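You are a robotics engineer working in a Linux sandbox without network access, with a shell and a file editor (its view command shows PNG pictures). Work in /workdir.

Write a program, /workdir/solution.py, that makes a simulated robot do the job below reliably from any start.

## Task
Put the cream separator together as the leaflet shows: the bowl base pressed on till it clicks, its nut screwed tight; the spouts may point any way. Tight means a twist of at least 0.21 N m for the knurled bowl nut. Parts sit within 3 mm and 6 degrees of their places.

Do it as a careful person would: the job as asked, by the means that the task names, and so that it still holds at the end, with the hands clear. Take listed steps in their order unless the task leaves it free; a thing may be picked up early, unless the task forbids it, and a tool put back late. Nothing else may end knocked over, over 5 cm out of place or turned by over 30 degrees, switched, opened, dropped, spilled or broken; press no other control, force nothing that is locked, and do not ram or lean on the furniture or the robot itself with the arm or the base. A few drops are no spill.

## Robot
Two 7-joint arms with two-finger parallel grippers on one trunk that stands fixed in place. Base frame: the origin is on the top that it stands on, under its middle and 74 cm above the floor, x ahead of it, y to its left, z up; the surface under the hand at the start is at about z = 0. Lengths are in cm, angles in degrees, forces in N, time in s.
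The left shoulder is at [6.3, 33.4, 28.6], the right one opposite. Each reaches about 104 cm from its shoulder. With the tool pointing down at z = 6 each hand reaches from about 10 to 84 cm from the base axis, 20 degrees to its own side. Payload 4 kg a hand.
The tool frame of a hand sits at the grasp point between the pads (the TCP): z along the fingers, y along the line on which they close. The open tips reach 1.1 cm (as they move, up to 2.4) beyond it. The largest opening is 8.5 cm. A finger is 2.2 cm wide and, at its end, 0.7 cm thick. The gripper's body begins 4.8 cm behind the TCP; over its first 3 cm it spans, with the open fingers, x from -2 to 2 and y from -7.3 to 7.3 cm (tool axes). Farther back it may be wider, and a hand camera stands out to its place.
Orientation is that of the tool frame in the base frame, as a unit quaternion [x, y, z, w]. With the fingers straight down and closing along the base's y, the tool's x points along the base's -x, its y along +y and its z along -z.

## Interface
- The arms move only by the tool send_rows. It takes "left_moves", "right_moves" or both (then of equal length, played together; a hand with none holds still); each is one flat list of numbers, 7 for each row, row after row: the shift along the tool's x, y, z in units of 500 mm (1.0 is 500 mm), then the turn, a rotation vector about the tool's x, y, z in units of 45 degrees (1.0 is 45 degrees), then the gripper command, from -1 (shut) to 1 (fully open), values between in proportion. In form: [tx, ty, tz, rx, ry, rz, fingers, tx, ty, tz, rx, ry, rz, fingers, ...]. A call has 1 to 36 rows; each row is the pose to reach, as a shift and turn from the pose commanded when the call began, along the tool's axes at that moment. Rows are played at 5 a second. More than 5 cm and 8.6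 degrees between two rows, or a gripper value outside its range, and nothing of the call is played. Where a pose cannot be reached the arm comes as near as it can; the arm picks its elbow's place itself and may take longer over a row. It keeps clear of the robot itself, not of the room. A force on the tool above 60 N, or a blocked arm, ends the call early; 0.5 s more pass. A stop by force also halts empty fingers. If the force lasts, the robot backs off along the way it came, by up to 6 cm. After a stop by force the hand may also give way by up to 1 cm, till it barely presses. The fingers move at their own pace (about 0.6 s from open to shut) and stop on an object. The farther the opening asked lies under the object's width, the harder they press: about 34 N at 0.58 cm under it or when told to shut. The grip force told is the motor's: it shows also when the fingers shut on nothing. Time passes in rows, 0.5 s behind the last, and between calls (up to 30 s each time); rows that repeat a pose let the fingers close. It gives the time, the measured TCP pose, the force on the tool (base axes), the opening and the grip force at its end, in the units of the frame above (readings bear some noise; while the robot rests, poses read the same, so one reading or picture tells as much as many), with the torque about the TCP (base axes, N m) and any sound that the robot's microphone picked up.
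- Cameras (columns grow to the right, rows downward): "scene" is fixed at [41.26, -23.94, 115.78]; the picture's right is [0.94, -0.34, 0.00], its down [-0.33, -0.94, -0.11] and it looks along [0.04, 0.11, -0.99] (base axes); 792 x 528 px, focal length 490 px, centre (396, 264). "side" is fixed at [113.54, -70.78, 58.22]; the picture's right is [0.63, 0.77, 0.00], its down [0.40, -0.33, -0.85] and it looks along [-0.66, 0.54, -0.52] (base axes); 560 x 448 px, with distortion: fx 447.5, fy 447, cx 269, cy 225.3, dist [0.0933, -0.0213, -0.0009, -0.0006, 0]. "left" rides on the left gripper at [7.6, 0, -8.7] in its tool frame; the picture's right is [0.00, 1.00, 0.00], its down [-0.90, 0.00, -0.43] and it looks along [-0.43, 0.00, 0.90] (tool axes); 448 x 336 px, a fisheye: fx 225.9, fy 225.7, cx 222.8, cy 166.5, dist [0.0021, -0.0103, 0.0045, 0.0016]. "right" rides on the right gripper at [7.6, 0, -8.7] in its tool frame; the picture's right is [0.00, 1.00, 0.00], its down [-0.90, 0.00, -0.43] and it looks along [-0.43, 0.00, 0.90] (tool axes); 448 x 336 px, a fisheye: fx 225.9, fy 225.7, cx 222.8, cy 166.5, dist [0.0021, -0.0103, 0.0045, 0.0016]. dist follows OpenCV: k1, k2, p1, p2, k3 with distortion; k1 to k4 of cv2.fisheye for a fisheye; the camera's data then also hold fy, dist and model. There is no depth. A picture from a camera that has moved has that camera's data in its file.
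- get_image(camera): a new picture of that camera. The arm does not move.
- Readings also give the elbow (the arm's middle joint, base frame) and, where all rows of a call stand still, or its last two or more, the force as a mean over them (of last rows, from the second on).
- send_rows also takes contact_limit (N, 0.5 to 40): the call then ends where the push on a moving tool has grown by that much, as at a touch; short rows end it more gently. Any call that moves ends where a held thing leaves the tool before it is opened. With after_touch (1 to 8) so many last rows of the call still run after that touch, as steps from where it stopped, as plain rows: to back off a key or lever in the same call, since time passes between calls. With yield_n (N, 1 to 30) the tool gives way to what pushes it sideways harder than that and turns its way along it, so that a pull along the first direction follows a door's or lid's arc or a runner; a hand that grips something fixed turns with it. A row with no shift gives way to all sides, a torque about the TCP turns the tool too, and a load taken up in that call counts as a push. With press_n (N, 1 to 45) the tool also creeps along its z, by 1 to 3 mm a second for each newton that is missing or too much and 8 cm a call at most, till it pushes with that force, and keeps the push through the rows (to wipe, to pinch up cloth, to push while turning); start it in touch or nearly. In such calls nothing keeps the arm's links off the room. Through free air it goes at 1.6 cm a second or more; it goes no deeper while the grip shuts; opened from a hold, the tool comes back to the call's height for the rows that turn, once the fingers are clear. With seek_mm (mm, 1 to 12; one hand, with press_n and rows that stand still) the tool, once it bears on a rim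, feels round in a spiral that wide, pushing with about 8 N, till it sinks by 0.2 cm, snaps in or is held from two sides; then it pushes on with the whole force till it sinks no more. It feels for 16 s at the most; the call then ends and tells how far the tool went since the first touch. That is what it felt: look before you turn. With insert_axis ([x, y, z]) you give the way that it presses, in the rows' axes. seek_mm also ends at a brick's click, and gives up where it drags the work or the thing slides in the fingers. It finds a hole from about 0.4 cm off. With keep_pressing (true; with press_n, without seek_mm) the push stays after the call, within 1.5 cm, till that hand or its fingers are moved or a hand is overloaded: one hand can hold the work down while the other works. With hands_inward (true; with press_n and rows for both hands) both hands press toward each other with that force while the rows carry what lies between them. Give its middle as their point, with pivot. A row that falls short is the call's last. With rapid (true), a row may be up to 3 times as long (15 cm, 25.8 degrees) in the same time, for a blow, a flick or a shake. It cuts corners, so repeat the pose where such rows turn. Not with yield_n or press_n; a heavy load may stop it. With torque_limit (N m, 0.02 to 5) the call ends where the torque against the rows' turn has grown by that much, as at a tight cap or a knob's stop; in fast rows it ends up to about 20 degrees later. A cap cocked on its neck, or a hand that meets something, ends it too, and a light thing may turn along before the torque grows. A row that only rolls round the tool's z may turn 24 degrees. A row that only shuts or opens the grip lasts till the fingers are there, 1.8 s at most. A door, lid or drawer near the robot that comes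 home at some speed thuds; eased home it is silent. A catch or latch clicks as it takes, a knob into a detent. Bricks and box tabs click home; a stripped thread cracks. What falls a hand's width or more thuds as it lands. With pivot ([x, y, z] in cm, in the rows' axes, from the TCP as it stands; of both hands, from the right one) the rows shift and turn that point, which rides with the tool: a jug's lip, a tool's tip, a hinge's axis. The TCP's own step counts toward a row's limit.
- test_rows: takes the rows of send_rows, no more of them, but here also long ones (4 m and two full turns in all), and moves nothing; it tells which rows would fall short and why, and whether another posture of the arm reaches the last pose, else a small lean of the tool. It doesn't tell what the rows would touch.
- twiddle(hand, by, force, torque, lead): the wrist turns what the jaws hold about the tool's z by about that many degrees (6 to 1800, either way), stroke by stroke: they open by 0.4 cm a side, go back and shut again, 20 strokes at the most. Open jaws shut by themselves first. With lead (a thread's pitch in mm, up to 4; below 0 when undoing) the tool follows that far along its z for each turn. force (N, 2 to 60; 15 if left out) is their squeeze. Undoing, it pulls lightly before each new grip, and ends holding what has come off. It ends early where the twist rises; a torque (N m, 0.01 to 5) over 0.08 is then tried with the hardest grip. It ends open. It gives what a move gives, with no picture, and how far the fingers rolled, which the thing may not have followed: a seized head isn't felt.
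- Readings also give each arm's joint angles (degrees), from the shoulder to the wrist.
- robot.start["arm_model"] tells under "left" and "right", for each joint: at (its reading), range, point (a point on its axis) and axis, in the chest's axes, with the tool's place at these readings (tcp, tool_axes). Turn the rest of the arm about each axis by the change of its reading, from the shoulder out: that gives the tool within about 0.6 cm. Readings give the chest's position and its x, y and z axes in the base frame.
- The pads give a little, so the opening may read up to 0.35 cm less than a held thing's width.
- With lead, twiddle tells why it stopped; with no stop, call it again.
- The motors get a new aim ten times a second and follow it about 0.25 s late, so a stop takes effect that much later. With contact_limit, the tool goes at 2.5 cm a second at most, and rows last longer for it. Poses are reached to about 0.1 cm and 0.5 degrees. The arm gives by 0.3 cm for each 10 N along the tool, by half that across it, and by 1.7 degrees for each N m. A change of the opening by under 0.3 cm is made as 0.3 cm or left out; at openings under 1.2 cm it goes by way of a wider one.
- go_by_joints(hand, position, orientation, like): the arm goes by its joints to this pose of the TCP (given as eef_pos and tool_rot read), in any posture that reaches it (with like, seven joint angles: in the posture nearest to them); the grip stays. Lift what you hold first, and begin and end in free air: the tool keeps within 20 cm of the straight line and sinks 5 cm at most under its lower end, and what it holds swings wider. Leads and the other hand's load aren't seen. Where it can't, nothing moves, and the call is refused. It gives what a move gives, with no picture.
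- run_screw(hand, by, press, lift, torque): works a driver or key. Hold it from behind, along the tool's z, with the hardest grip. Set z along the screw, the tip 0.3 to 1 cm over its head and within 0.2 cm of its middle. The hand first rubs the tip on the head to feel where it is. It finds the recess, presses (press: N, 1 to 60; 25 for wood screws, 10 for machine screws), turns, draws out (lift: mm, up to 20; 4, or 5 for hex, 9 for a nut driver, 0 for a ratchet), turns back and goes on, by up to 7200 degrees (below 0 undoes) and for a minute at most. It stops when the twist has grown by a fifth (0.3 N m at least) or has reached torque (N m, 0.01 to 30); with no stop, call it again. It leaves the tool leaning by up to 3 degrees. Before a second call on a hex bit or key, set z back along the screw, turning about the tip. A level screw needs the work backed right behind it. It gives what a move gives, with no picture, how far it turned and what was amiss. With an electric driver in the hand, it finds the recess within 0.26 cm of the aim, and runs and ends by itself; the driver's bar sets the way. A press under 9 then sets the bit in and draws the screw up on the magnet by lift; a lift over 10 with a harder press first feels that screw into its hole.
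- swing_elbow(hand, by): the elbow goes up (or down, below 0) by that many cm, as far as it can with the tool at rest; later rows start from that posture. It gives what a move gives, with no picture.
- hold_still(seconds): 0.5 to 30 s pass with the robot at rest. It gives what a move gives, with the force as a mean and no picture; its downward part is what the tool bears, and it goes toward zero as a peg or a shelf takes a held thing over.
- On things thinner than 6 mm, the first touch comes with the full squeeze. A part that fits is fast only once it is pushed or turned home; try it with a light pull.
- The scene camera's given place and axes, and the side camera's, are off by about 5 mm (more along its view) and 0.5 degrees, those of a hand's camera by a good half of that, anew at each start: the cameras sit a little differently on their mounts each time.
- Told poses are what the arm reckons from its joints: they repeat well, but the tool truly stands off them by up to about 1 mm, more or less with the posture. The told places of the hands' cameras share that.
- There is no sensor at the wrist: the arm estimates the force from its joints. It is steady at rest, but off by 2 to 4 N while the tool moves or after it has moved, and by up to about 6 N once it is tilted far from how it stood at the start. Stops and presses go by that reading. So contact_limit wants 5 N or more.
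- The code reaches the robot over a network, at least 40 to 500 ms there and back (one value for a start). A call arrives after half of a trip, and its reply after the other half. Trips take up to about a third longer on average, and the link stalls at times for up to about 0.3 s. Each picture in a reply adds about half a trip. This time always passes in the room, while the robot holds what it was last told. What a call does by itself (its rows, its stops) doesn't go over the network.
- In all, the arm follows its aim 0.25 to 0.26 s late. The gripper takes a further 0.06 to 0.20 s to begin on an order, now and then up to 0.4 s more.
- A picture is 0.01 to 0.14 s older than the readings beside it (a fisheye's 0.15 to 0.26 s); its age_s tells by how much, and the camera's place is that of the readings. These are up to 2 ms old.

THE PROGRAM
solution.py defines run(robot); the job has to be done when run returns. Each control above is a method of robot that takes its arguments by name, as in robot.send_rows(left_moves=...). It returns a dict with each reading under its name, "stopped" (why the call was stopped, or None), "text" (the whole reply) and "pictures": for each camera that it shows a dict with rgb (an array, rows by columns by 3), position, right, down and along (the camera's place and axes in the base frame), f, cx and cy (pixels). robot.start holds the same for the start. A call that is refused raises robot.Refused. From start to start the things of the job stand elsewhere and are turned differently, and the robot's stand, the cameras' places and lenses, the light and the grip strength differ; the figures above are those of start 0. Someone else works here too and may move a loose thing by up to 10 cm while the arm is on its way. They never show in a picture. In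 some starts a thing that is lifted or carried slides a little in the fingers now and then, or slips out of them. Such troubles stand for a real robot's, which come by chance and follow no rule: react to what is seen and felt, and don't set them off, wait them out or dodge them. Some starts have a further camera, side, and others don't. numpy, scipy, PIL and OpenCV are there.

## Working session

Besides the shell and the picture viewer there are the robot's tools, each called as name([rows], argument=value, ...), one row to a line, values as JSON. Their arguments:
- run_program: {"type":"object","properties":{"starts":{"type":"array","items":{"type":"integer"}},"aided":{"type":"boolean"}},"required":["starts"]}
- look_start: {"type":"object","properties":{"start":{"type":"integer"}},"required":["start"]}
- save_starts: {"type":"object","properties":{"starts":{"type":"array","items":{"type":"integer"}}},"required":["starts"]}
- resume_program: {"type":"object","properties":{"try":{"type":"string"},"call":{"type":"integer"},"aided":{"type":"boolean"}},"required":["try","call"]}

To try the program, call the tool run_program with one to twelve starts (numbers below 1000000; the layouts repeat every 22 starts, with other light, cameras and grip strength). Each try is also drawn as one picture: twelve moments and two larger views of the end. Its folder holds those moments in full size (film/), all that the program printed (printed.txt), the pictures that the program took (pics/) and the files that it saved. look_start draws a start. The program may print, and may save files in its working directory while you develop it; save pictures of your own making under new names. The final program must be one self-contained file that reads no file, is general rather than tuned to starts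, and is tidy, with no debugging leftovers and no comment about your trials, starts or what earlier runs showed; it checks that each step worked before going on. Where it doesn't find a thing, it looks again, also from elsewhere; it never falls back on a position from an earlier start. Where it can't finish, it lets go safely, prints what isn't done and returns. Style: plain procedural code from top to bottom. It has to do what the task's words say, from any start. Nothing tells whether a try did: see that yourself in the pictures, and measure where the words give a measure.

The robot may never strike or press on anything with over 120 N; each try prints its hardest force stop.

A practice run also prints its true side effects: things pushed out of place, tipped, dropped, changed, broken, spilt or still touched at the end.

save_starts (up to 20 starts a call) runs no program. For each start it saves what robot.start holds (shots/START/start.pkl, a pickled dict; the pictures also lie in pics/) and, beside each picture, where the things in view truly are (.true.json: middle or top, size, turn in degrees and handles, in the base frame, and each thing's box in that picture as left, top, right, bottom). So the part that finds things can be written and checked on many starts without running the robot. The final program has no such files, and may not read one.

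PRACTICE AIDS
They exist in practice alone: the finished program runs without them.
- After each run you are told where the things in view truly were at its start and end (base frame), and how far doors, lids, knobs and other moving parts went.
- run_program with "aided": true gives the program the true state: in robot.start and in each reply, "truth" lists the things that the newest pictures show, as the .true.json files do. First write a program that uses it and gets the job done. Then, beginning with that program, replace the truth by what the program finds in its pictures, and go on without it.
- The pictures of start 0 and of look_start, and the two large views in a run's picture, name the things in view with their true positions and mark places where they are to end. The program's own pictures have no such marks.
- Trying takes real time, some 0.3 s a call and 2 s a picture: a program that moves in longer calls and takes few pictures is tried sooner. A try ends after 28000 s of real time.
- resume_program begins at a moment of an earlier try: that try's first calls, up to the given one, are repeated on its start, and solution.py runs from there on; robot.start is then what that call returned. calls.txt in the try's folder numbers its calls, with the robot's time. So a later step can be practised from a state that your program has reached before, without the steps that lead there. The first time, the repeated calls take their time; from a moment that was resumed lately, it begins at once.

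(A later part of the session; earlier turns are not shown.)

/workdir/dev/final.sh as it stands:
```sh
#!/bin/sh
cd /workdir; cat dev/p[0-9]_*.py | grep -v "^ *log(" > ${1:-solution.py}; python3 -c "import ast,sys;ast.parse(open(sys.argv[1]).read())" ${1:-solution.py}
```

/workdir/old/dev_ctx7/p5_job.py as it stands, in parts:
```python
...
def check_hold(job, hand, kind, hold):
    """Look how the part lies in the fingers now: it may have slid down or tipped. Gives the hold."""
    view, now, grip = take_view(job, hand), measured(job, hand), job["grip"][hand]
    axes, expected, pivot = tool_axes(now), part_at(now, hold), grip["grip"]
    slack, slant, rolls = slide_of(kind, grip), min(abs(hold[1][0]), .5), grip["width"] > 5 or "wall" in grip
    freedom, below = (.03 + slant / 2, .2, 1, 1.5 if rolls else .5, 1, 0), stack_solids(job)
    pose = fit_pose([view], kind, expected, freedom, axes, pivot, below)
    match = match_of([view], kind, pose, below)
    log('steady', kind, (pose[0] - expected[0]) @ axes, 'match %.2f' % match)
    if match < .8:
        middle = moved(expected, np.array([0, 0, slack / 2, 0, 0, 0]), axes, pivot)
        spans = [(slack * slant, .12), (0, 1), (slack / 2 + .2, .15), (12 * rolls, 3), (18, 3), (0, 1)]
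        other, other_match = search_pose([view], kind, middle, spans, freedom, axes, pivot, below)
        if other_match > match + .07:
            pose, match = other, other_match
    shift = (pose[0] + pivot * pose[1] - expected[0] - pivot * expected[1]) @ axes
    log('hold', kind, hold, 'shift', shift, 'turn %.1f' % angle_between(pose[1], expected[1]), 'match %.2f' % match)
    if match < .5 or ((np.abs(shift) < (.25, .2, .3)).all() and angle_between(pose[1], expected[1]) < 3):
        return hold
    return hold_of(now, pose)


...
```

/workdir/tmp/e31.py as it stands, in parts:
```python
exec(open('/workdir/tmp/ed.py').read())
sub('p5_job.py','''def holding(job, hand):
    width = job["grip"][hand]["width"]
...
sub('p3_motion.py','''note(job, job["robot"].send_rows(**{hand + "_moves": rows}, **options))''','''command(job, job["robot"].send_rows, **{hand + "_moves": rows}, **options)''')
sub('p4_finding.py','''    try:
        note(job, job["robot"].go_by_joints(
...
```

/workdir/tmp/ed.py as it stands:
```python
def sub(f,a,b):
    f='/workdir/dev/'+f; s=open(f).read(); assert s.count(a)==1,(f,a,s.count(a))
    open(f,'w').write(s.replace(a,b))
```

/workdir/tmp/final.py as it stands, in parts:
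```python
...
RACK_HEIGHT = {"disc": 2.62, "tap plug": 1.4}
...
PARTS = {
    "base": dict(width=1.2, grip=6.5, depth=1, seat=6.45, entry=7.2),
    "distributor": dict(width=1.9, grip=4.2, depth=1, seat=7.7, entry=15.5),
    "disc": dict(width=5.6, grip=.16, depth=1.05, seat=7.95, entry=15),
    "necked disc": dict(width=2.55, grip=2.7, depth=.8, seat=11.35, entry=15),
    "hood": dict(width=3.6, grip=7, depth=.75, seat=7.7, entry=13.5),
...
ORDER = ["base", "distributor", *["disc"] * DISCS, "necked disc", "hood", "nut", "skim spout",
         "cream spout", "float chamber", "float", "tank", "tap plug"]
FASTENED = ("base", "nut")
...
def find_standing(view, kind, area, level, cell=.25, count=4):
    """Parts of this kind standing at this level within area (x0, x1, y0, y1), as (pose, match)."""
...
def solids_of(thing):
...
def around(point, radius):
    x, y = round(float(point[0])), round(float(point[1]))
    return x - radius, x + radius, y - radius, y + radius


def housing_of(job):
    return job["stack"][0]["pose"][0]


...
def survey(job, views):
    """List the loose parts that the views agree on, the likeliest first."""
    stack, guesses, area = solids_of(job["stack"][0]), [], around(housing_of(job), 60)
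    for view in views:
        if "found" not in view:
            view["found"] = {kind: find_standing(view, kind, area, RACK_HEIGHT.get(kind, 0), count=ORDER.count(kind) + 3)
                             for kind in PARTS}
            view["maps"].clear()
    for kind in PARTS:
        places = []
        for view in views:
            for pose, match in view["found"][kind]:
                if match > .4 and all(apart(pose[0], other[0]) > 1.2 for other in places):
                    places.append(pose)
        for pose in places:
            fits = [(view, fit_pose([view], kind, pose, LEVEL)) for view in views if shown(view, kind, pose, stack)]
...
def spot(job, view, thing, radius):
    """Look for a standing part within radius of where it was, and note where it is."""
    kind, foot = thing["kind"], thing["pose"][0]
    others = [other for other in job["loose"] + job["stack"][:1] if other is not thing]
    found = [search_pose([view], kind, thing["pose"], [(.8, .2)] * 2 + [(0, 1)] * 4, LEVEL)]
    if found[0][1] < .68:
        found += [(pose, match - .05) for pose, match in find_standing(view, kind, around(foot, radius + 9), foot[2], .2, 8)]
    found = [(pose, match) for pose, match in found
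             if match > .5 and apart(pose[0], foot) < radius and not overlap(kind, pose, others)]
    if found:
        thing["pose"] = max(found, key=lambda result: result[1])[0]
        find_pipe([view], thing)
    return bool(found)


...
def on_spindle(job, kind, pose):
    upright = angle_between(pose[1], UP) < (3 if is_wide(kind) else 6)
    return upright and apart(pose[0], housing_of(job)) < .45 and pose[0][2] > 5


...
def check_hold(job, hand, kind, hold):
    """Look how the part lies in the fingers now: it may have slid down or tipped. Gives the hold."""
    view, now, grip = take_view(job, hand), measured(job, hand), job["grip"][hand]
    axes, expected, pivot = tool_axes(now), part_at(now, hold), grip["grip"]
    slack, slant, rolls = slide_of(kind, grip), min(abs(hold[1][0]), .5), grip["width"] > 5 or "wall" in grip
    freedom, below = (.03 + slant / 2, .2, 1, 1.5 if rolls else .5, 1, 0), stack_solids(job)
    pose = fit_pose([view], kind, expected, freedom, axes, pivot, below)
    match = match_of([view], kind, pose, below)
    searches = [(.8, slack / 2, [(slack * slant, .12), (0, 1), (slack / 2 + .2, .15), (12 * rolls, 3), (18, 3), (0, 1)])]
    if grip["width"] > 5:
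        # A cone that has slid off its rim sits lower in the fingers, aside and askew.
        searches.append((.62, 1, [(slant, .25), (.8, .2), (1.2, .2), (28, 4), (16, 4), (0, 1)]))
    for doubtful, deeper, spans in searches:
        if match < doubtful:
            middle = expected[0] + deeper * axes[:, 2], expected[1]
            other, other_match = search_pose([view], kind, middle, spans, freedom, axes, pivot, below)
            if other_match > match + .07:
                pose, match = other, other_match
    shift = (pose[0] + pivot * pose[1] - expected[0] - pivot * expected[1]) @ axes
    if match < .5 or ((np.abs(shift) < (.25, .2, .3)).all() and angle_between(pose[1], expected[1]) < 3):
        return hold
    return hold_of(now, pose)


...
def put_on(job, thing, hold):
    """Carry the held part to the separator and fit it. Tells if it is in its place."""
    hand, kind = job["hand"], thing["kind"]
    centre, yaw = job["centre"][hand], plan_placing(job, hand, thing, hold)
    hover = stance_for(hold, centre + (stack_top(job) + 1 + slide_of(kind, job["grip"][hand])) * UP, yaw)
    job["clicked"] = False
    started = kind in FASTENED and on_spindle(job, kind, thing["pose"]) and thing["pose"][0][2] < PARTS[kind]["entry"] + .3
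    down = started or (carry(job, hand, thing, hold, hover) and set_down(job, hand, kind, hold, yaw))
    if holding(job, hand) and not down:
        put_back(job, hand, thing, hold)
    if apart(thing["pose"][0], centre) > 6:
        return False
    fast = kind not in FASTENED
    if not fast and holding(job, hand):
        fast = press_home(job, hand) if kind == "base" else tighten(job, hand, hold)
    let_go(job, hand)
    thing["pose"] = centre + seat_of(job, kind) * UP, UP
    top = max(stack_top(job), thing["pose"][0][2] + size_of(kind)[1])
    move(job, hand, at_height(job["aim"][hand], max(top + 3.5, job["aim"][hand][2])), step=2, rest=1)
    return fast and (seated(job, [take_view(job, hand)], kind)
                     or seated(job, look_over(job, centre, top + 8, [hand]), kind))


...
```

run_program(starts=[110,111,112,113,114,115,116,117,118,119])

```text
start 110: the program ran to its end; ended at 879 s after 437 calls; force stops 0; side effects: none; picture: runs/021_start110/film.png
truly, at the start (base frame, cm): bowl distributor middle [55.2, -34.8, 3.0], turned 139.0 degrees; bowl disc middle [79.2, -30.7, 3.5], turned 135.0 degrees; bowl disc middle [73.9, -25.4, 3.5], turned 135.0 degrees; bowl disc middle [68.6, -20.1, 3.5], turned 135.0 degrees; bowl disc middle [63.3, -14.8, 3.5], turned 135.0 degrees; bowl disc middle [73.9, -36.1, 3.5], turned 135.0 degrees; bowl disc middle [68.6, -30.8, 3.5], turned 135.0 degrees; bowl disc middle [63.3, -25.5, 3.5], turned 135.0 degrees; necked disc middle [61.1, -40.5, 1.7], turned 148.0 degrees; bowl hood middle [72.5, -48.3, 3.9], turned 142.0 degrees; skim milk spout middle [44.8, 4.3, 3.7], turned -51.0 degrees; cream spout middle [26.9, 21.4, 2.4], turned -48.0 degrees; float chamber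 middle [25.1, -5.0, 1.7], turned 129.0 degrees; milk float middle [55.6, -10.7, 1.2], turned 139.0 degrees; milk tank middle [13.6, 9.5, 3.6], turned 146.0 degrees; tap plug middle [57.9, -20.2, 5.1], turned 135.0 degrees
truly, at the end (base frame, cm): bowl distributor middle [43.2, -13.4, 10.7], turned 170.0 degrees; bowl disc middle [43.2, -13.4, 11.8], turned 166.0 degrees; bowl disc middle [43.2, -13.4, 10.8], turned 168.0 degrees; bowl disc middle [43.2, -13.4, 9.8], turned 159.0 degrees; bowl disc middle [43.2, -13.4, 8.8], turned 169.0 degrees; bowl disc middle [43.2, -13.4, 11.3], turned 162.0 degrees; bowl disc middle [43.2, -13.4, 10.3], turned 77.0 degrees; bowl disc middle [43.2, -13.4, 9.3], turned 165.0 degrees; necked disc middle [43.2, -13.4, 13.0], turned -176.0 degrees; bowl hood middle [43.2, -13.4, 11.6], turned -177.0 degrees; skim milk spout middle [43.7, -16.4, 9.3], turned -79.0 degrees; cream spout middle [42.3, -16.4, 14.8], turned -106.0 degrees; float chamber middle [43.1, -13.4, 18.3], turned 116.0 degrees; milk float middle [43.1, -13.4, 18.7], turned 142.0 degrees; milk tank middle [43.1, -13.5, 23.0], turned 167.0 degrees; tap plug middle [43.0, -13.5, 24.1], turned 150.0 degrees
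The separator is put together.

start 111: the program ran to its end; ended at 930 s after 444 calls; force stops 0; side effects: none; picture: runs/021_start111/film.png
truly, at the start (base frame, cm): bowl distributor middle [38.4, -14.0, 3.0], turned 84.0 degrees; bowl disc middle [54.3, -27.8, 3.5], turned 90.0 degrees; bowl disc middle [54.3, -20.3, 3.5], turned 90.0 degrees; bowl disc middle [54.3, -12.8, 3.5], turned 90.0 degrees; bowl disc middle [54.3, -5.3, 3.5], turned 90.0 degrees; bowl disc middle [46.7, -27.8, 3.5], turned 90.0 degrees; bowl disc middle [46.7, -20.3, 3.5], turned 90.0 degrees; bowl disc middle [46.7, -12.8, 3.5], turned 90.0 degrees; necked disc middle [34.8, -25.3, 1.7], turned 69.0 degrees; bowl hood middle [28.7, -35.3, 3.9], turned 114.0 degrees; skim milk spout middle [54.9, 18.4, 3.7], turned -103.0 degrees; cream spout middle [51.5, 47.0, 2.4], turned -94.0 degrees; float chamber middle [34.4, 26.7, 1.7], turned 60.0 degrees; milk float middle [51.2, 4.0, 1.2], turned 90.0 degrees; milk tank middle [29.2, 46.1, 3.6], turned 95.0 degrees; tap plug middle [46.7, -5.3, 5.1], turned 90.0 degrees
truly, at the end (base frame, cm): bowl distributor middle [41.0, 10.0, 10.7], turned 107.0 degrees; bowl disc middle [41.0, 10.0, 11.8], turned 103.0 degrees; bowl disc middle [41.0, 10.0, 10.8], turned 100.0 degrees; bowl disc middle [41.0, 10.0, 9.8], turned 105.0 degrees; bowl disc middle [41.0, 10.0, 8.8], turned 107.0 degrees; bowl disc middle [41.0, 10.0, 11.3], turned 101.0 degrees; bowl disc middle [41.0, 10.0, 10.3], turned 99.0 degrees; bowl disc middle [41.0, 10.0, 9.3], turned 102.0 degrees; necked disc middle [41.0, 10.1, 13.0], turned 104.0 degrees; bowl hood middle [41.0, 10.0, 11.6], turned 169.0 degrees; skim milk spout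 middle [39.3, 7.4, 9.3], turned -123.0 degrees; cream spout middle [38.3, 8.4, 14.8], turned -148.0 degrees; float chamber middle [41.1, 10.0, 18.3], turned 40.0 degrees; milk float middle [41.0, 10.0, 18.7], turned 89.0 degrees; milk tank middle [41.0, 10.0, 23.0], turned 33.0 degrees; tap plug middle [40.9, 10.0, 24.1], turned 100.0 degrees
The separator is put together.

start 112: the program ran to its end; ended at 964 s after 435 calls; force stops 0; side effects: none; picture: runs/021_start112/film.png
truly, at the start (base frame, cm): bowl distributor middle [30.3, -44.8, 3.0], turned 89.0 degrees; bowl disc middle [49.3, -62.8, 3.5], turned 90.0 degrees; bowl disc middle [49.3, -55.3, 3.5], turned 90.0 degrees; bowl disc middle [49.3, -47.8, 3.5], turned 90.0 degrees; bowl disc middle [49.3, -40.3, 3.5], turned 90.0 degrees; bowl disc middle [41.7, -62.8, 3.5], turned 90.0 degrees; bowl disc middle [41.7, -55.3, 3.5], turned 90.0 degrees; bowl disc middle [41.7, -47.8, 3.5], turned 90.0 degrees; necked disc middle [29.0, -57.0, 1.7], turned 95.0 degrees; bowl hood middle [32.7, -66.0, 3.9], turned 93.0 degrees; skim milk spout middle [49.6, -13.6, 3.7], turned -103.0 degrees; cream spout middle [45.4, 7.6, 2.4], turned -94.0 degrees; float chamber middle [26.3, -12.0, 1.7], turned 106.0 degrees; milk float middle [45.4, -32.5, 1.2], turned 90.0 degrees; milk tank middle [23.0, 12.0, 3.6], turned 83.0 degrees; tap plug middle [41.7, -40.3, 5.1], turned 90.0 degrees
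truly, at the end (base frame, cm): bowl distributor middle [36.0, -25.0, 10.7], turned 129.0 degrees; bowl disc middle [36.1, -25.0, 11.8], turned 141.0 degrees; bowl disc middle [36.0, -25.0, 10.8], turned 152.0 degrees; bowl disc middle [36.0, -25.0, 9.8], turned 149.0 degrees; bowl disc middle [36.0, -25.0, 8.8], turned 157.0 degrees; bowl disc middle [36.1, -25.0, 11.3], turned 147.0 degrees; bowl disc middle [36.0, -25.0, 10.3], turned 150.0 degrees; bowl disc middle [36.0, -25.0, 9.3], turned 64.0 degrees; necked disc middle [36.1, -25.0, 13.0], turned 157.0 degrees; bowl hood middle [36.0, -25.0, 11.6], turned 159.0 degrees; skim milk spout middle [34.3, -27.6, 9.3], turned -124.0 degrees; cream spout middle [34.2, -27.5, 14.8], turned -127.0 degrees; float chamber middle [36.1, -24.9, 18.3], turned 60.0 degrees; milk float middle [36.0, -25.0, 18.7], turned 164.0 degrees; milk tank middle [36.0, -25.0, 23.0], turned 31.0 degrees; tap plug middle [36.0, -25.1, 24.1], turned 131.0 degrees
The separator is put together.

start 113: the program ran to its end; ended at 1003 s after 438 calls; force stops 0; side effects: none; picture: runs/021_start113/film.png
truly, at the start (base frame, cm): bowl distributor middle [37.1, -4.6, 3.0], turned 80.0 degrees; bowl disc middle [54.3, -17.8, 3.5], turned 90.0 degrees; bowl disc middle [54.3, -10.3, 3.5], turned 90.0 degrees; bowl disc middle [54.3, -2.8, 3.5], turned 90.0 degrees; bowl disc middle [54.3, 4.7, 3.5], turned 90.0 degrees; bowl disc middle [46.7, -17.8, 3.5], turned 90.0 degrees; bowl disc middle [46.7, -10.3, 3.5], turned 90.0 degrees; bowl disc middle [46.7, -2.8, 3.5], turned 90.0 degrees; necked disc middle [33.7, -12.7, 1.7], turned 93.0 degrees; bowl hood middle [32.1, -25.7, 3.9], turned 58.0 degrees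; skim milk spout middle [52.9, 31.0, 3.7], turned -102.0 degrees; cream spout middle [46.4, 56.4, 2.4], turned -67.0 degrees; float chamber middle [31.8, 35.8, 1.7], turned 58.0 degrees; milk float middle [50.8, 13.4, 1.2], turned 83.0 degrees; milk tank middle [26.7, 55.2, 3.6], turned 94.0 degrees; tap plug middle [46.7, 4.7, 5.1], turned 90.0 degrees
truly, at the end (base frame, cm): bowl distributor middle [41.1, 19.9, 10.7], turned 110.0 degrees; bowl disc middle [41.1, 20.0, 11.8], turned 110.0 degrees; bowl disc middle [41.1, 20.0, 10.8], turned 124.0 degrees; bowl disc middle [41.1, 20.0, 9.8], turned 115.0 degrees; bowl disc middle [41.1, 20.0, 8.8], turned 110.0 degrees; bowl disc middle [41.1, 20.0, 11.3], turned 110.0 degrees; bowl disc middle [41.1, 20.0, 10.3], turned 112.0 degrees; bowl disc middle [41.1, 20.0, 9.3], turned 117.0 degrees; necked disc middle [41.1, 20.0, 13.0], turned 112.0 degrees; bowl hood middle [41.0, 20.0, 11.6], turned 97.0 degrees; skim milk spout middle [39.3, 17.4, 9.3], turned -124.0 degrees; cream spout middle [39.4, 17.3, 14.8], turned -121.0 degrees; float chamber middle [41.1, 20.0, 18.3], turned 30.0 degrees; milk float middle [41.1, 20.0, 18.7], turned 86.0 degrees; milk tank middle [41.0, 19.9, 23.0], turned 26.0 degrees; tap plug middle [41.0, 19.9, 24.1], turned 105.0 degrees
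The separator is put together.

start 114: the program ran to its end; ended at 975 s after 476 calls; force stops 0; side effects: none; picture: runs/021_start114/film.png
truly, at the start (base frame, cm): bowl distributor middle [55.6, -35.7, 3.0], turned 123.0 degrees; bowl disc middle [79.2, -30.7, 3.5], turned 135.0 degrees; bowl disc middle [73.9, -25.4, 3.5], turned 135.0 degrees; bowl disc middle [68.6, -20.1, 3.5], turned 135.0 degrees; bowl disc middle [63.3, -14.8, 3.5], turned 135.0 degrees; bowl disc middle [73.9, -36.1, 3.5], turned 135.0 degrees; bowl disc middle [68.6, -30.8, 3.5], turned 135.0 degrees; bowl disc middle [63.3, -25.5, 3.5], turned 135.0 degrees; necked disc middle [62.0, -41.1, 1.7], turned 159.0 degrees; bowl hood middle [76.9, -46.5, 3.9], turned 113.0 degrees; skim milk spout middle [44.9, 2.8, 3.7], turned -45.0 degrees; cream spout middle [30.8, 16.5, 2.4], turned -45.0 degrees; float chamber middle [26.2, -3.8, 1.7], turned 132.0 degrees; milk float middle [53.6, -8.9, 1.2], turned 135.0 degrees; milk tank middle [13.2, 10.4, 3.6], turned 137.0 degrees; tap plug middle [58.0, -20.2, 5.1], turned 135.0 degrees
truly, at the end (base frame, cm): bowl distributor middle [43.2, -13.4, 10.7], turned 152.0 degrees; bowl disc middle [43.2, -13.4, 11.8], turned 163.0 degrees; bowl disc middle [43.2, -13.4, 10.8], turned 168.0 degrees; bowl disc middle [43.2, -13.4, 9.8], turned 160.0 degrees; bowl disc middle [43.1, -13.4, 8.8], turned 79.0 degrees; bowl disc middle [43.2, -13.4, 11.3], turned 151.0 degrees; bowl disc middle [43.2, -13.4, 10.3], turned 166.0 degrees; bowl disc middle [43.2, -13.4, 9.3], turned 164.0 degrees; necked disc middle [43.2, -13.3, 13.0], turned -166.0 degrees; bowl hood middle [43.1, -13.4, 11.6], turned 151.0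 degrees; skim milk spout middle [43.5, -16.5, 9.3], turned -85.0 degrees; cream spout middle [42.0, -16.3, 14.8], turned -112.0 degrees; float chamber middle [43.1, -13.4, 18.3], turned 120.0 degrees; milk float middle [43.1, -13.3, 18.7], turned 151.0 degrees; milk tank middle [43.1, -13.4, 23.0], turned 151.0 degrees; tap plug middle [43.1, -13.4, 24.1], turned 156.0 degrees
The separator is put together.

start 115: the program ran to its end; ended at 865 s after 434 calls; force stops 0; side effects: none; picture: runs/021_start115/film.png
truly, at the start (base frame, cm): bowl distributor middle [30.8, -55.3, 3.0], turned 100.0 degrees; bowl disc middle [54.3, -67.8, 3.5], turned 90.0 degrees; bowl disc middle [54.3, -60.3, 3.5], turned 90.0 degrees; bowl disc middle [54.3, -52.8, 3.5], turned 90.0 degrees; bowl disc middle [54.3, -45.3, 3.5], turned 90.0 degrees; bowl disc middle [46.7, -67.8, 3.5], turned 90.0 degrees; bowl disc middle [46.7, -60.3, 3.5], turned 90.0 degrees; bowl disc middle [46.7, -52.8, 3.5], turned 90.0 degrees; necked disc middle [32.6, -63.2, 1.7], turned 91.0 degrees; bowl hood middle [35.4, -74.5, 3.9], turned 62.0 degrees; skim milk spout middle [53.2, -17.3, 3.7], turned -98.0 degrees; cream spout middle [55.3, 3.8, 2.4], turned -84.0 degrees; float chamber middle [23.1, -23.9, 1.7], turned 70.0 degrees; milk float middle [52.1, -35.2, 1.2], turned 93.0 degrees; milk tank middle [31.1, 4.3, 3.6], turned 99.0 degrees; tap plug middle [46.7, -45.3, 5.1], turned 90.0 degrees
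truly, at the end (base frame, cm): bowl distributor middle [41.0, -30.0, 10.7], turned 148.0 degrees; bowl disc middle [40.9, -30.0, 11.8], turned 132.0 degrees; bowl disc middle [41.0, -30.0, 10.8], turned 154.0 degrees; bowl disc middle [41.0, -30.0, 9.8], turned 145.0 degrees; bowl disc middle [41.0, -30.0, 8.8], turned 53.0 degrees; bowl disc middle [41.0, -30.0, 11.3], turned 140.0 degrees; bowl disc middle [41.0, -30.0, 10.3], turned 140.0 degrees; bowl disc middle [41.0, -30.0, 9.3], turned 49.0 degrees; necked disc middle [40.9, -30.0, 13.0], turned 146.0 degrees; bowl hood middle [41.0, -30.0, 11.6], turned 122.0 degrees; skim milk spout middle [39.2, -32.5, 9.3], turned -125.0 degrees; cream spout middle [38.9, -32.3, 14.8], turned -132.0 degrees; float chamber middle [41.0, -30.0, 18.3], turned -29.0 degrees; milk float middle [41.1, -30.0, 18.7], turned 101.0 degrees; milk tank middle [41.0, -30.1, 23.0], turned 48.0 degrees; tap plug middle [41.0, -30.0, 24.1], turned 112.0 degrees
The separator is put together.

start 116: the program ran to its end; ended at 941 s after 437 calls; force stops 0; side effects: none; picture: runs/021_start116/film.png
truly, at the start (base frame, cm): bowl distributor middle [30.2, -49.6, 3.0], turned 78.0 degrees; bowl disc middle [49.3, -62.8, 3.5], turned 90.0 degrees; bowl disc middle [49.3, -55.3, 3.5], turned 90.0 degrees; bowl disc middle [49.3, -47.8, 3.5], turned 90.0 degrees; bowl disc middle [49.3, -40.3, 3.5], turned 90.0 degrees; bowl disc middle [41.7, -62.8, 3.5], turned 90.0 degrees; bowl disc middle [41.7, -55.3, 3.5], turned 90.0 degrees; bowl disc middle [41.7, -47.8, 3.5], turned 90.0 degrees; necked disc middle [32.4, -59.2, 1.7], turned 99.0 degrees; bowl hood middle [29.3, -67.9, 3.9], turned 96.0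 degrees; skim milk spout middle [48.9, -13.3, 3.7], turned -104.0 degrees; cream spout middle [47.9, 11.0, 2.4], turned -86.0 degrees; float chamber middle [22.9, -13.9, 1.7], turned 116.0 degrees; milk float middle [47.1, -30.7, 1.2], turned 82.0 degrees; milk tank middle [30.7, 12.0, 3.6], turned 91.0 degrees; tap plug middle [41.7, -40.3, 5.1], turned 90.0 degrees
truly, at the end (base frame, cm): bowl distributor middle [36.1, -25.0, 10.7], turned 125.0 degrees; bowl disc middle [36.1, -25.0, 11.8], turned 143.0 degrees; bowl disc middle [36.1, -25.0, 10.8], turned 150.0 degrees; bowl disc middle [36.0, -25.0, 9.8], turned 149.0 degrees; bowl disc middle [36.0, -25.0, 8.8], turned 56.0 degrees; bowl disc middle [36.1, -25.0, 11.3], turned 149.0 degrees; bowl disc middle [36.1, -25.0, 10.3], turned 150.0 degrees; bowl disc middle [36.0, -25.0, 9.3], turned 143.0 degrees; necked disc middle [36.1, -25.0, 13.0], turned 172.0 degrees; bowl hood middle [36.1, -25.1, 11.6], turned 168.0 degrees; skim milk spout middle [34.2, -27.5, 9.3], turned -125.0 degrees; cream spout middle [34.1, -27.3, 14.8], turned -128.0 degrees; float chamber middle [36.0, -25.0, 18.3], turned 83.0 degrees; milk float middle [36.0, -25.1, 18.7], turned 94.0 degrees; milk tank middle [36.1, -25.0, 23.0], turned 44.0 degrees; tap plug middle [36.0, -25.1, 24.1], turned 131.0 degrees
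The separator is put together.

start 117: the program ran to its end; ended at 896 s after 453 calls; force stops 0; side effects: none; picture: runs/021_start117/film.png
truly, at the start (base frame, cm): bowl distributor middle [33.3, -53.2, 3.0], turned 93.0 degrees; bowl disc middle [54.3, -67.8, 3.5], turned 90.0 degrees; bowl disc middle [54.3, -60.3, 3.5], turned 90.0 degrees; bowl disc middle [54.3, -52.8, 3.5], turned 90.0 degrees; bowl disc middle [54.3, -45.3, 3.5], turned 90.0 degrees; bowl disc middle [46.7, -67.8, 3.5], turned 90.0 degrees; bowl disc middle [46.7, -60.3, 3.5], turned 90.0 degrees; bowl disc middle [46.7, -52.8, 3.5], turned 90.0 degrees; necked disc middle [33.2, -64.2, 1.7], turned 77.0 degrees; bowl hood middle [37.3, -73.6, 3.9], turned 111.0 degrees; skim milk spout middle [54.5, -18.1, 3.7], turned -94.0 degrees; cream spout middle [53.4, 7.5, 2.4], turned -89.0 degrees; float chamber middle [34.5, -11.4, 1.7], turned 84.0 degrees; milk float middle [52.3, -36.2, 1.2], turned 70.0 degrees; milk tank middle [34.9, 8.0, 3.6], turned 112.0 degrees; tap plug middle [46.7, -45.3, 5.1], turned 90.0 degrees
truly, at the end (base frame, cm): bowl distributor middle [41.0, -30.0, 10.7], turned 136.0 degrees; bowl disc middle [41.0, -30.0, 11.8], turned 135.0 degrees; bowl disc middle [41.0, -30.0, 10.8], turned 155.0 degrees; bowl disc middle [41.0, -30.0, 9.8], turned 142.0 degrees; bowl disc middle [41.0, -30.0, 8.8], turned 142.0 degrees; bowl disc middle [41.0, -30.0, 11.3], turned 141.0 degrees; bowl disc middle [41.0, -30.0, 10.3], turned 52.0 degrees; bowl disc middle [41.0, -30.0, 9.3], turned 142.0 degrees; necked disc middle [41.0, -30.0, 13.0], turned 121.0 degrees; bowl hood middle [41.0, -30.0, 11.6], turned 169.0 degrees;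 skim milk spout middle [38.8, -32.3, 9.3], turned -132.0 degrees; cream spout middle [39.2, -32.5, 14.8], turned -126.0 degrees; float chamber middle [41.0, -29.9, 18.3], turned 41.0 degrees; milk float middle [41.0, -30.1, 18.7], turned 79.0 degrees; milk tank middle [40.9, -30.1, 23.0], turned 62.0 degrees; tap plug middle [40.9, -30.1, 24.1], turned 112.0 degrees
The separator is put together.

start 118: the program ran to its end; ended at 856 s after 435 calls; force stops 0; side effects: none; picture: runs/021_start118/film.png
truly, at the start (base frame, cm): bowl distributor middle [32.0, -54.7, 3.0], turned 87.0 degrees; bowl disc middle [54.3, -67.7, 3.5], turned 90.0 degrees; bowl disc middle [54.3, -60.2, 3.5], turned 90.0 degrees; bowl disc middle [54.3, -52.7, 3.5], turned 90.0 degrees; bowl disc middle [54.3, -45.2, 3.5], turned 90.0 degrees; bowl disc middle [46.7, -67.7, 3.5], turned 90.0 degrees; bowl disc middle [46.7, -60.2, 3.5], turned 90.0 degrees; bowl disc middle [46.7, -52.7, 3.5], turned 90.0 degrees; necked disc middle [36.5, -62.6, 1.7], turned 73.0 degrees; bowl hood middle [34.8, -72.6, 3.9], turned 58.0 degrees; skim milk spout middle [53.3, -18.5, 3.7], turned -91.0 degrees; cream spout middle [50.6, 9.0, 2.4], turned -93.0 degrees; float chamber middle [31.8, -18.3, 1.7], turned 118.0 degrees; milk float middle [51.7, -37.0, 1.2], turned 87.0 degrees; milk tank middle [30.1, 8.2, 3.6], turned 78.0 degrees; tap plug middle [46.7, -45.2, 5.1], turned 90.0 degrees
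truly, at the end (base frame, cm): bowl distributor middle [41.0, -30.1, 10.7], turned 127.0 degrees; bowl disc middle [41.0, -30.0, 11.8], turned 134.0 degrees; bowl disc middle [41.0, -30.0, 10.8], turned 140.0 degrees; bowl disc middle [41.0, -30.0, 9.8], turned 144.0 degrees; bowl disc middle [41.0, -30.0, 8.8], turned 145.0 degrees; bowl disc middle [41.0, -30.0, 11.3], turned 139.0 degrees; bowl disc middle [41.0, -30.0, 10.3], turned 140.0 degrees; bowl disc middle [41.0, -30.0, 9.3], turned 149.0 degrees; necked disc middle [41.0, -30.0, 13.0], turned 122.0 degrees; bowl hood middle [40.9, -30.0, 11.6], turned 117.0 degrees; skim milk spout middle [39.2, -32.5, 9.3], turned -125.0 degrees; cream spout middle [38.9, -32.2, 14.8], turned -133.0 degrees; float chamber middle [41.0, -30.0, 18.3], turned 79.0 degrees; milk float middle [41.0, -30.0, 18.7], turned 97.0 degrees; milk tank middle [41.0, -30.0, 23.0], turned 28.0 degrees; tap plug middle [40.9, -30.0, 24.1], turned 111.0 degrees
The separator is put together.

start 119: the program ran to its end; ended at 881 s after 438 calls; force stops 0; side effects: none; picture: runs/021_start119/film.png
truly, at the start (base frame, cm): bowl distributor middle [37.5, -35.2, 3.0], turned 101.0 degrees; bowl disc middle [79.2, -30.7, 3.5], turned 135.0 degrees; bowl disc middle [73.9, -25.4, 3.5], turned 135.0 degrees; bowl disc middle [68.6, -20.1, 3.5], turned 135.0 degrees; bowl disc middle [63.3, -14.8, 3.5], turned 135.0 degrees; bowl disc middle [73.9, -36.1, 3.5], turned 135.0 degrees; bowl disc middle [68.6, -30.8, 3.5], turned 135.0 degrees; bowl disc middle [63.3, -25.5, 3.5], turned 135.0 degrees; necked disc middle [45.5, -45.1, 1.7], turned 165.0 degrees; bowl hood middle [70.1, -48.6, 3.9], turned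 146.0 degrees; skim milk spout middle [44.0, 3.9, 3.7], turned -43.0 degrees; cream spout middle [31.4, 18.9, 2.4], turned -45.0 degrees; float chamber middle [29.2, -4.1, 1.7], turned 124.0 degrees; milk float middle [53.6, -8.8, 1.2], turned 148.0 degrees; milk tank middle [15.3, 7.4, 3.6], turned 128.0 degrees; tap plug middle [58.0, -20.2, 5.1], turned 135.0 degrees
truly, at the end (base frame, cm): bowl distributor middle [43.2, -13.5, 10.7], turned 133.0 degrees; bowl disc middle [43.2, -13.5, 11.8], turned 165.0 degrees; bowl disc middle [43.2, -13.5, 10.8], turned 160.0 degrees; bowl disc middle [43.1, -13.5, 9.8], turned 157.0 degrees; bowl disc middle [43.1, -13.5, 8.8], turned 170.0 degrees; bowl disc middle [43.2, -13.5, 11.3], turned 162.0 degrees; bowl disc middle [43.2, -13.5, 10.3], turned 168.0 degrees; bowl disc middle [43.1, -13.5, 9.3], turned 176.0 degrees; necked disc middle [43.2, -13.4, 13.0], turned -151.0 degrees; bowl hood middle [43.1, -13.4, 11.6], turned -173.0 degrees; skim milk spout middle [43.6, -16.5, 9.3], turned -82.0 degrees; cream spout middle [42.1, -16.3, 14.8], turned -112.0 degrees; float chamber middle [43.2, -13.4, 18.3], turned 55.0 degrees; milk float middle [43.1, -13.5, 18.7], turned 164.0 degrees; milk tank middle [43.2, -13.4, 23.0], turned 79.0 degrees; tap plug middle [43.1, -13.4, 24.1], turned 149.0 degrees
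The separator is put together.
```

```bash
cd /workdir; cp solution.py old/final_v1.py; ls runs/021_start110; head -c 1500 runs/021_start110/calls.txt; echo; grep -c "" runs/021_*/calls.txt; grep -i "twiddle" runs/021_start110/calls.txt | cut -c1-300; grep -il "snap" runs/021_*/calls.txt
```

```text
calls.txt
film
film.png
pics
printed.txt
solution.py
1 5.1 s send_rows
2 7.4 s send_rows
3 12.3 s send_rows
4 12.4 s get_image
5 42.4 s send_rows
6 42.5 s get_image
7 46.3 s send_rows
8 46.4 s get_image
9 47.9 s send_rows
10 48.0 s get_image
11 51.7 s send_rows
12 51.8 s get_image
13 55.4 s send_rows
14 55.5 s get_image
15 57.2 s send_rows
16 57.3 s get_image
17 63.2 s send_rows
18 67.5 s send_rows
19 67.5 s get_image
20 71.3 s send_rows
21 71.4 s get_image
22 73.2 s send_rows
23 73.3 s get_image
24 77.1 s send_rows
25 77.1 s get_image
26 80.8 s send_rows
27 80.8 s get_image
28 82.4 s send_rows
29 82.5 s get_image
30 87.0 s send_rows
31 87.0 s get_image
32 88.8 s send_rows
33 88.9 s get_image
34 90.7 s send_rows
35 90.7 s get_image
36 94.6 s send_rows
37 94.7 s get_image
38 96.3 s send_rows
39 96.4 s get_image
40 98.0 s send_rows
41 98.1 s get_image
42 128.1 s send_rows
43 128.2 s get_image
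44 130.2 s send_rows
45 130.3 s get_image
46 131.3 s send_rows
47 133.9 s send_rows
48 136.1 s send_rows
49 137.6 s send_rows
50 137.7 s get_image
51 139.2 s send_rows
52 141.4 s send_rows
53 141.4 s get_image
54 143.9 s send_rows
55 144.7 s send_rows
56 147.4 s send_rows
57 148.8 s send_rows
58 152.3 s send_rows
59 153.9 s send_rows
60 154.9 s send_rows
61 156.4 s send_rows
62 156.5 s get_image
63 160.1 s send_rows
64 160.1 s get_image
65 161.9 s send_rows
66 162.0 s get_image
67 162.9 s send_rows
68 164.7 s send_rows
69 166.8 s send_rows
70 168.2 s send_rows
71 168.3 s get_image
72 169.8 s send_rows
73 172.8 s send_rows
74 172.8 s get_imag
runs/021_start110/calls.txt:437
runs/021_start111/calls.txt:444
runs/021_start112/calls.txt:435
runs/021_start113/calls.txt:438
runs/021_start114/calls.txt:476
runs/021_start115/calls.txt:434
runs/021_start116/calls.txt:437
runs/021_start117/calls.txt:453
runs/021_start118/calls.txt:435
runs/021_start119/calls.txt:438
292 559.2 s twiddle
295 632.0 s twiddle
298 668.7 s twiddle
```

View /workdir/runs/021_start114/film.png

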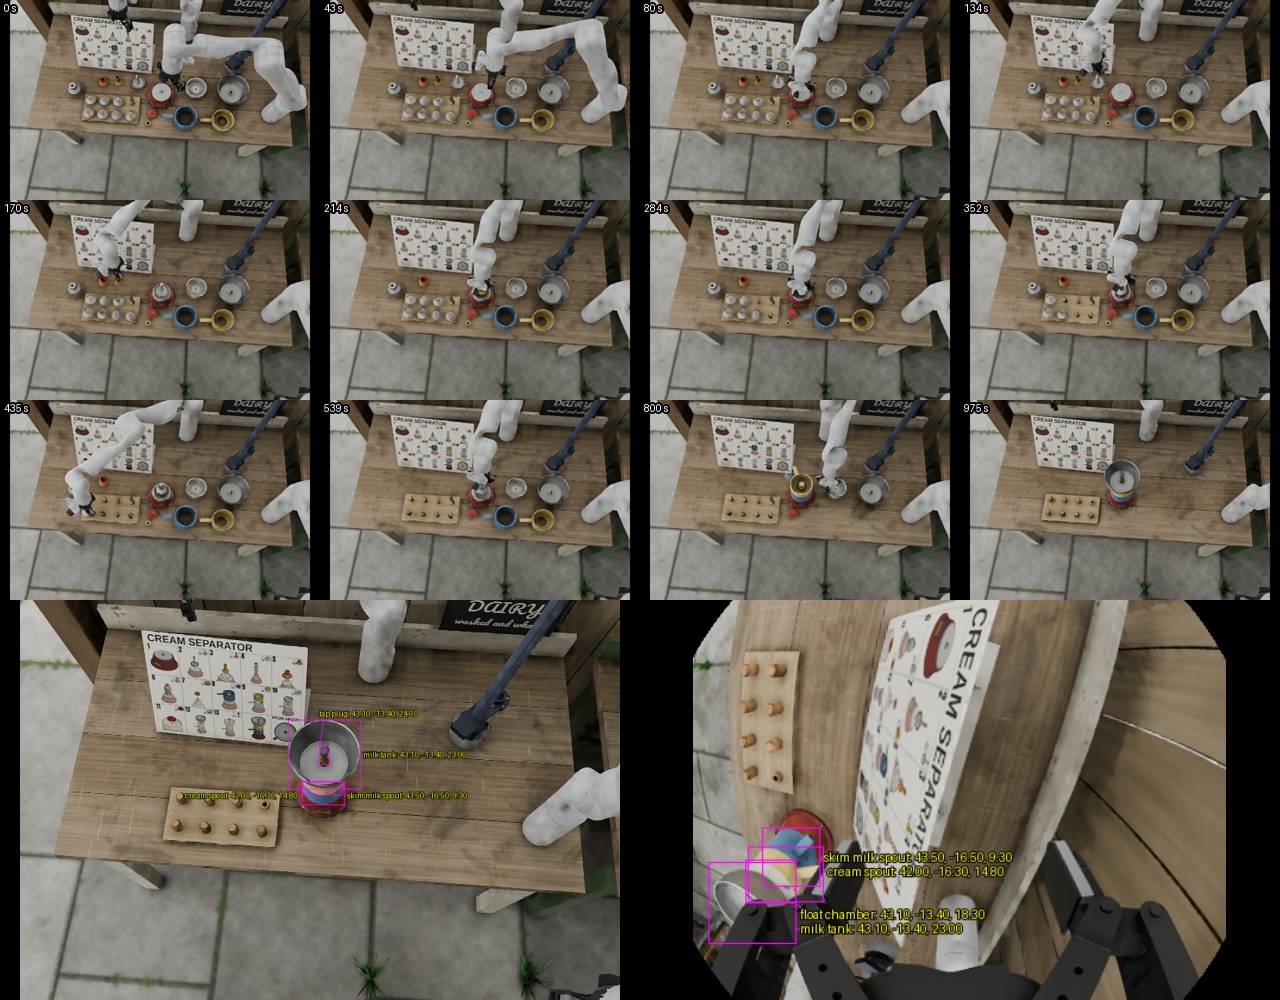

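```bash
cd /workdir; cat > tmp/e32.py <<'E'
exec(open('/workdir/tmp/ed.py').read())
sub('p4_finding.py','''    stack, guesses, area = solids_of(job["stack"][0]), [], around(housing_of(job), 60)
    for view in views:
        if "found" not in view:
            view["found"] = {kind: find_standing(view, kind, area, RACK_HEIGHT.get(kind, 0), count=ORDER.count(kind) + 3)
                             for kind in PARTS}
''','''    stack, guesses, area = solids_of(job["stack"][0]), [], around(housing_of(job), 60)
    for view in views:
        if "found" not in view:
            view["found"] = {kind: find_standing(view, kind, area, RACK_HEIGHT.get(kind, 0),
                                                 count=ORDER.count(kind) + 3) for kind in PARTS}
''')
sub('p4_finding.py','''        found += [(pose, match - .05) for pose, match in find_standing(view, kind, around(foot, radius + 9), foot[2], .2, 8)]
''','''        nearby = find_standing(view, kind, around(foot, radius + 9), foot[2], .2, 8)
        found += [(pose, match - .05) for pose, match in nearby]
''')
sub('p5_job.py','''    searches = [(.8, slack / 2, [(slack * slant, .12), (0, 1), (slack / 2 + .2, .15), (12 * rolls, 3), (18, 3), (0, 1)])]
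''','''    spans = [(slack * slant, .12), (0, 1), (slack / 2 + .2, .15), (12 * rolls, 3), (18, 3), (0, 1)]
    searches = [(.8, slack / 2, spans)]
''')
sub('p5_job.py','''    started = kind in FASTENED and on_spindle(job, kind, thing["pose"]) and thing["pose"][0][2] < PARTS[kind]["entry"] + .3
''','''    low = thing["pose"][0][2] < PARTS[kind]["entry"] + .3
    started = kind in FASTENED and low and on_spindle(job, kind, thing["pose"])
''')
E
python3 tmp/e32.py; sh dev/final.sh tmp/final.py; awk 'length>120' tmp/final.py; sh dev/build.sh e0.py; df -h /workdir | tail -1; du -sh runs
```

```text
/dev/vda        252G  6.8G   75G   9% /
5.1G	runs
```

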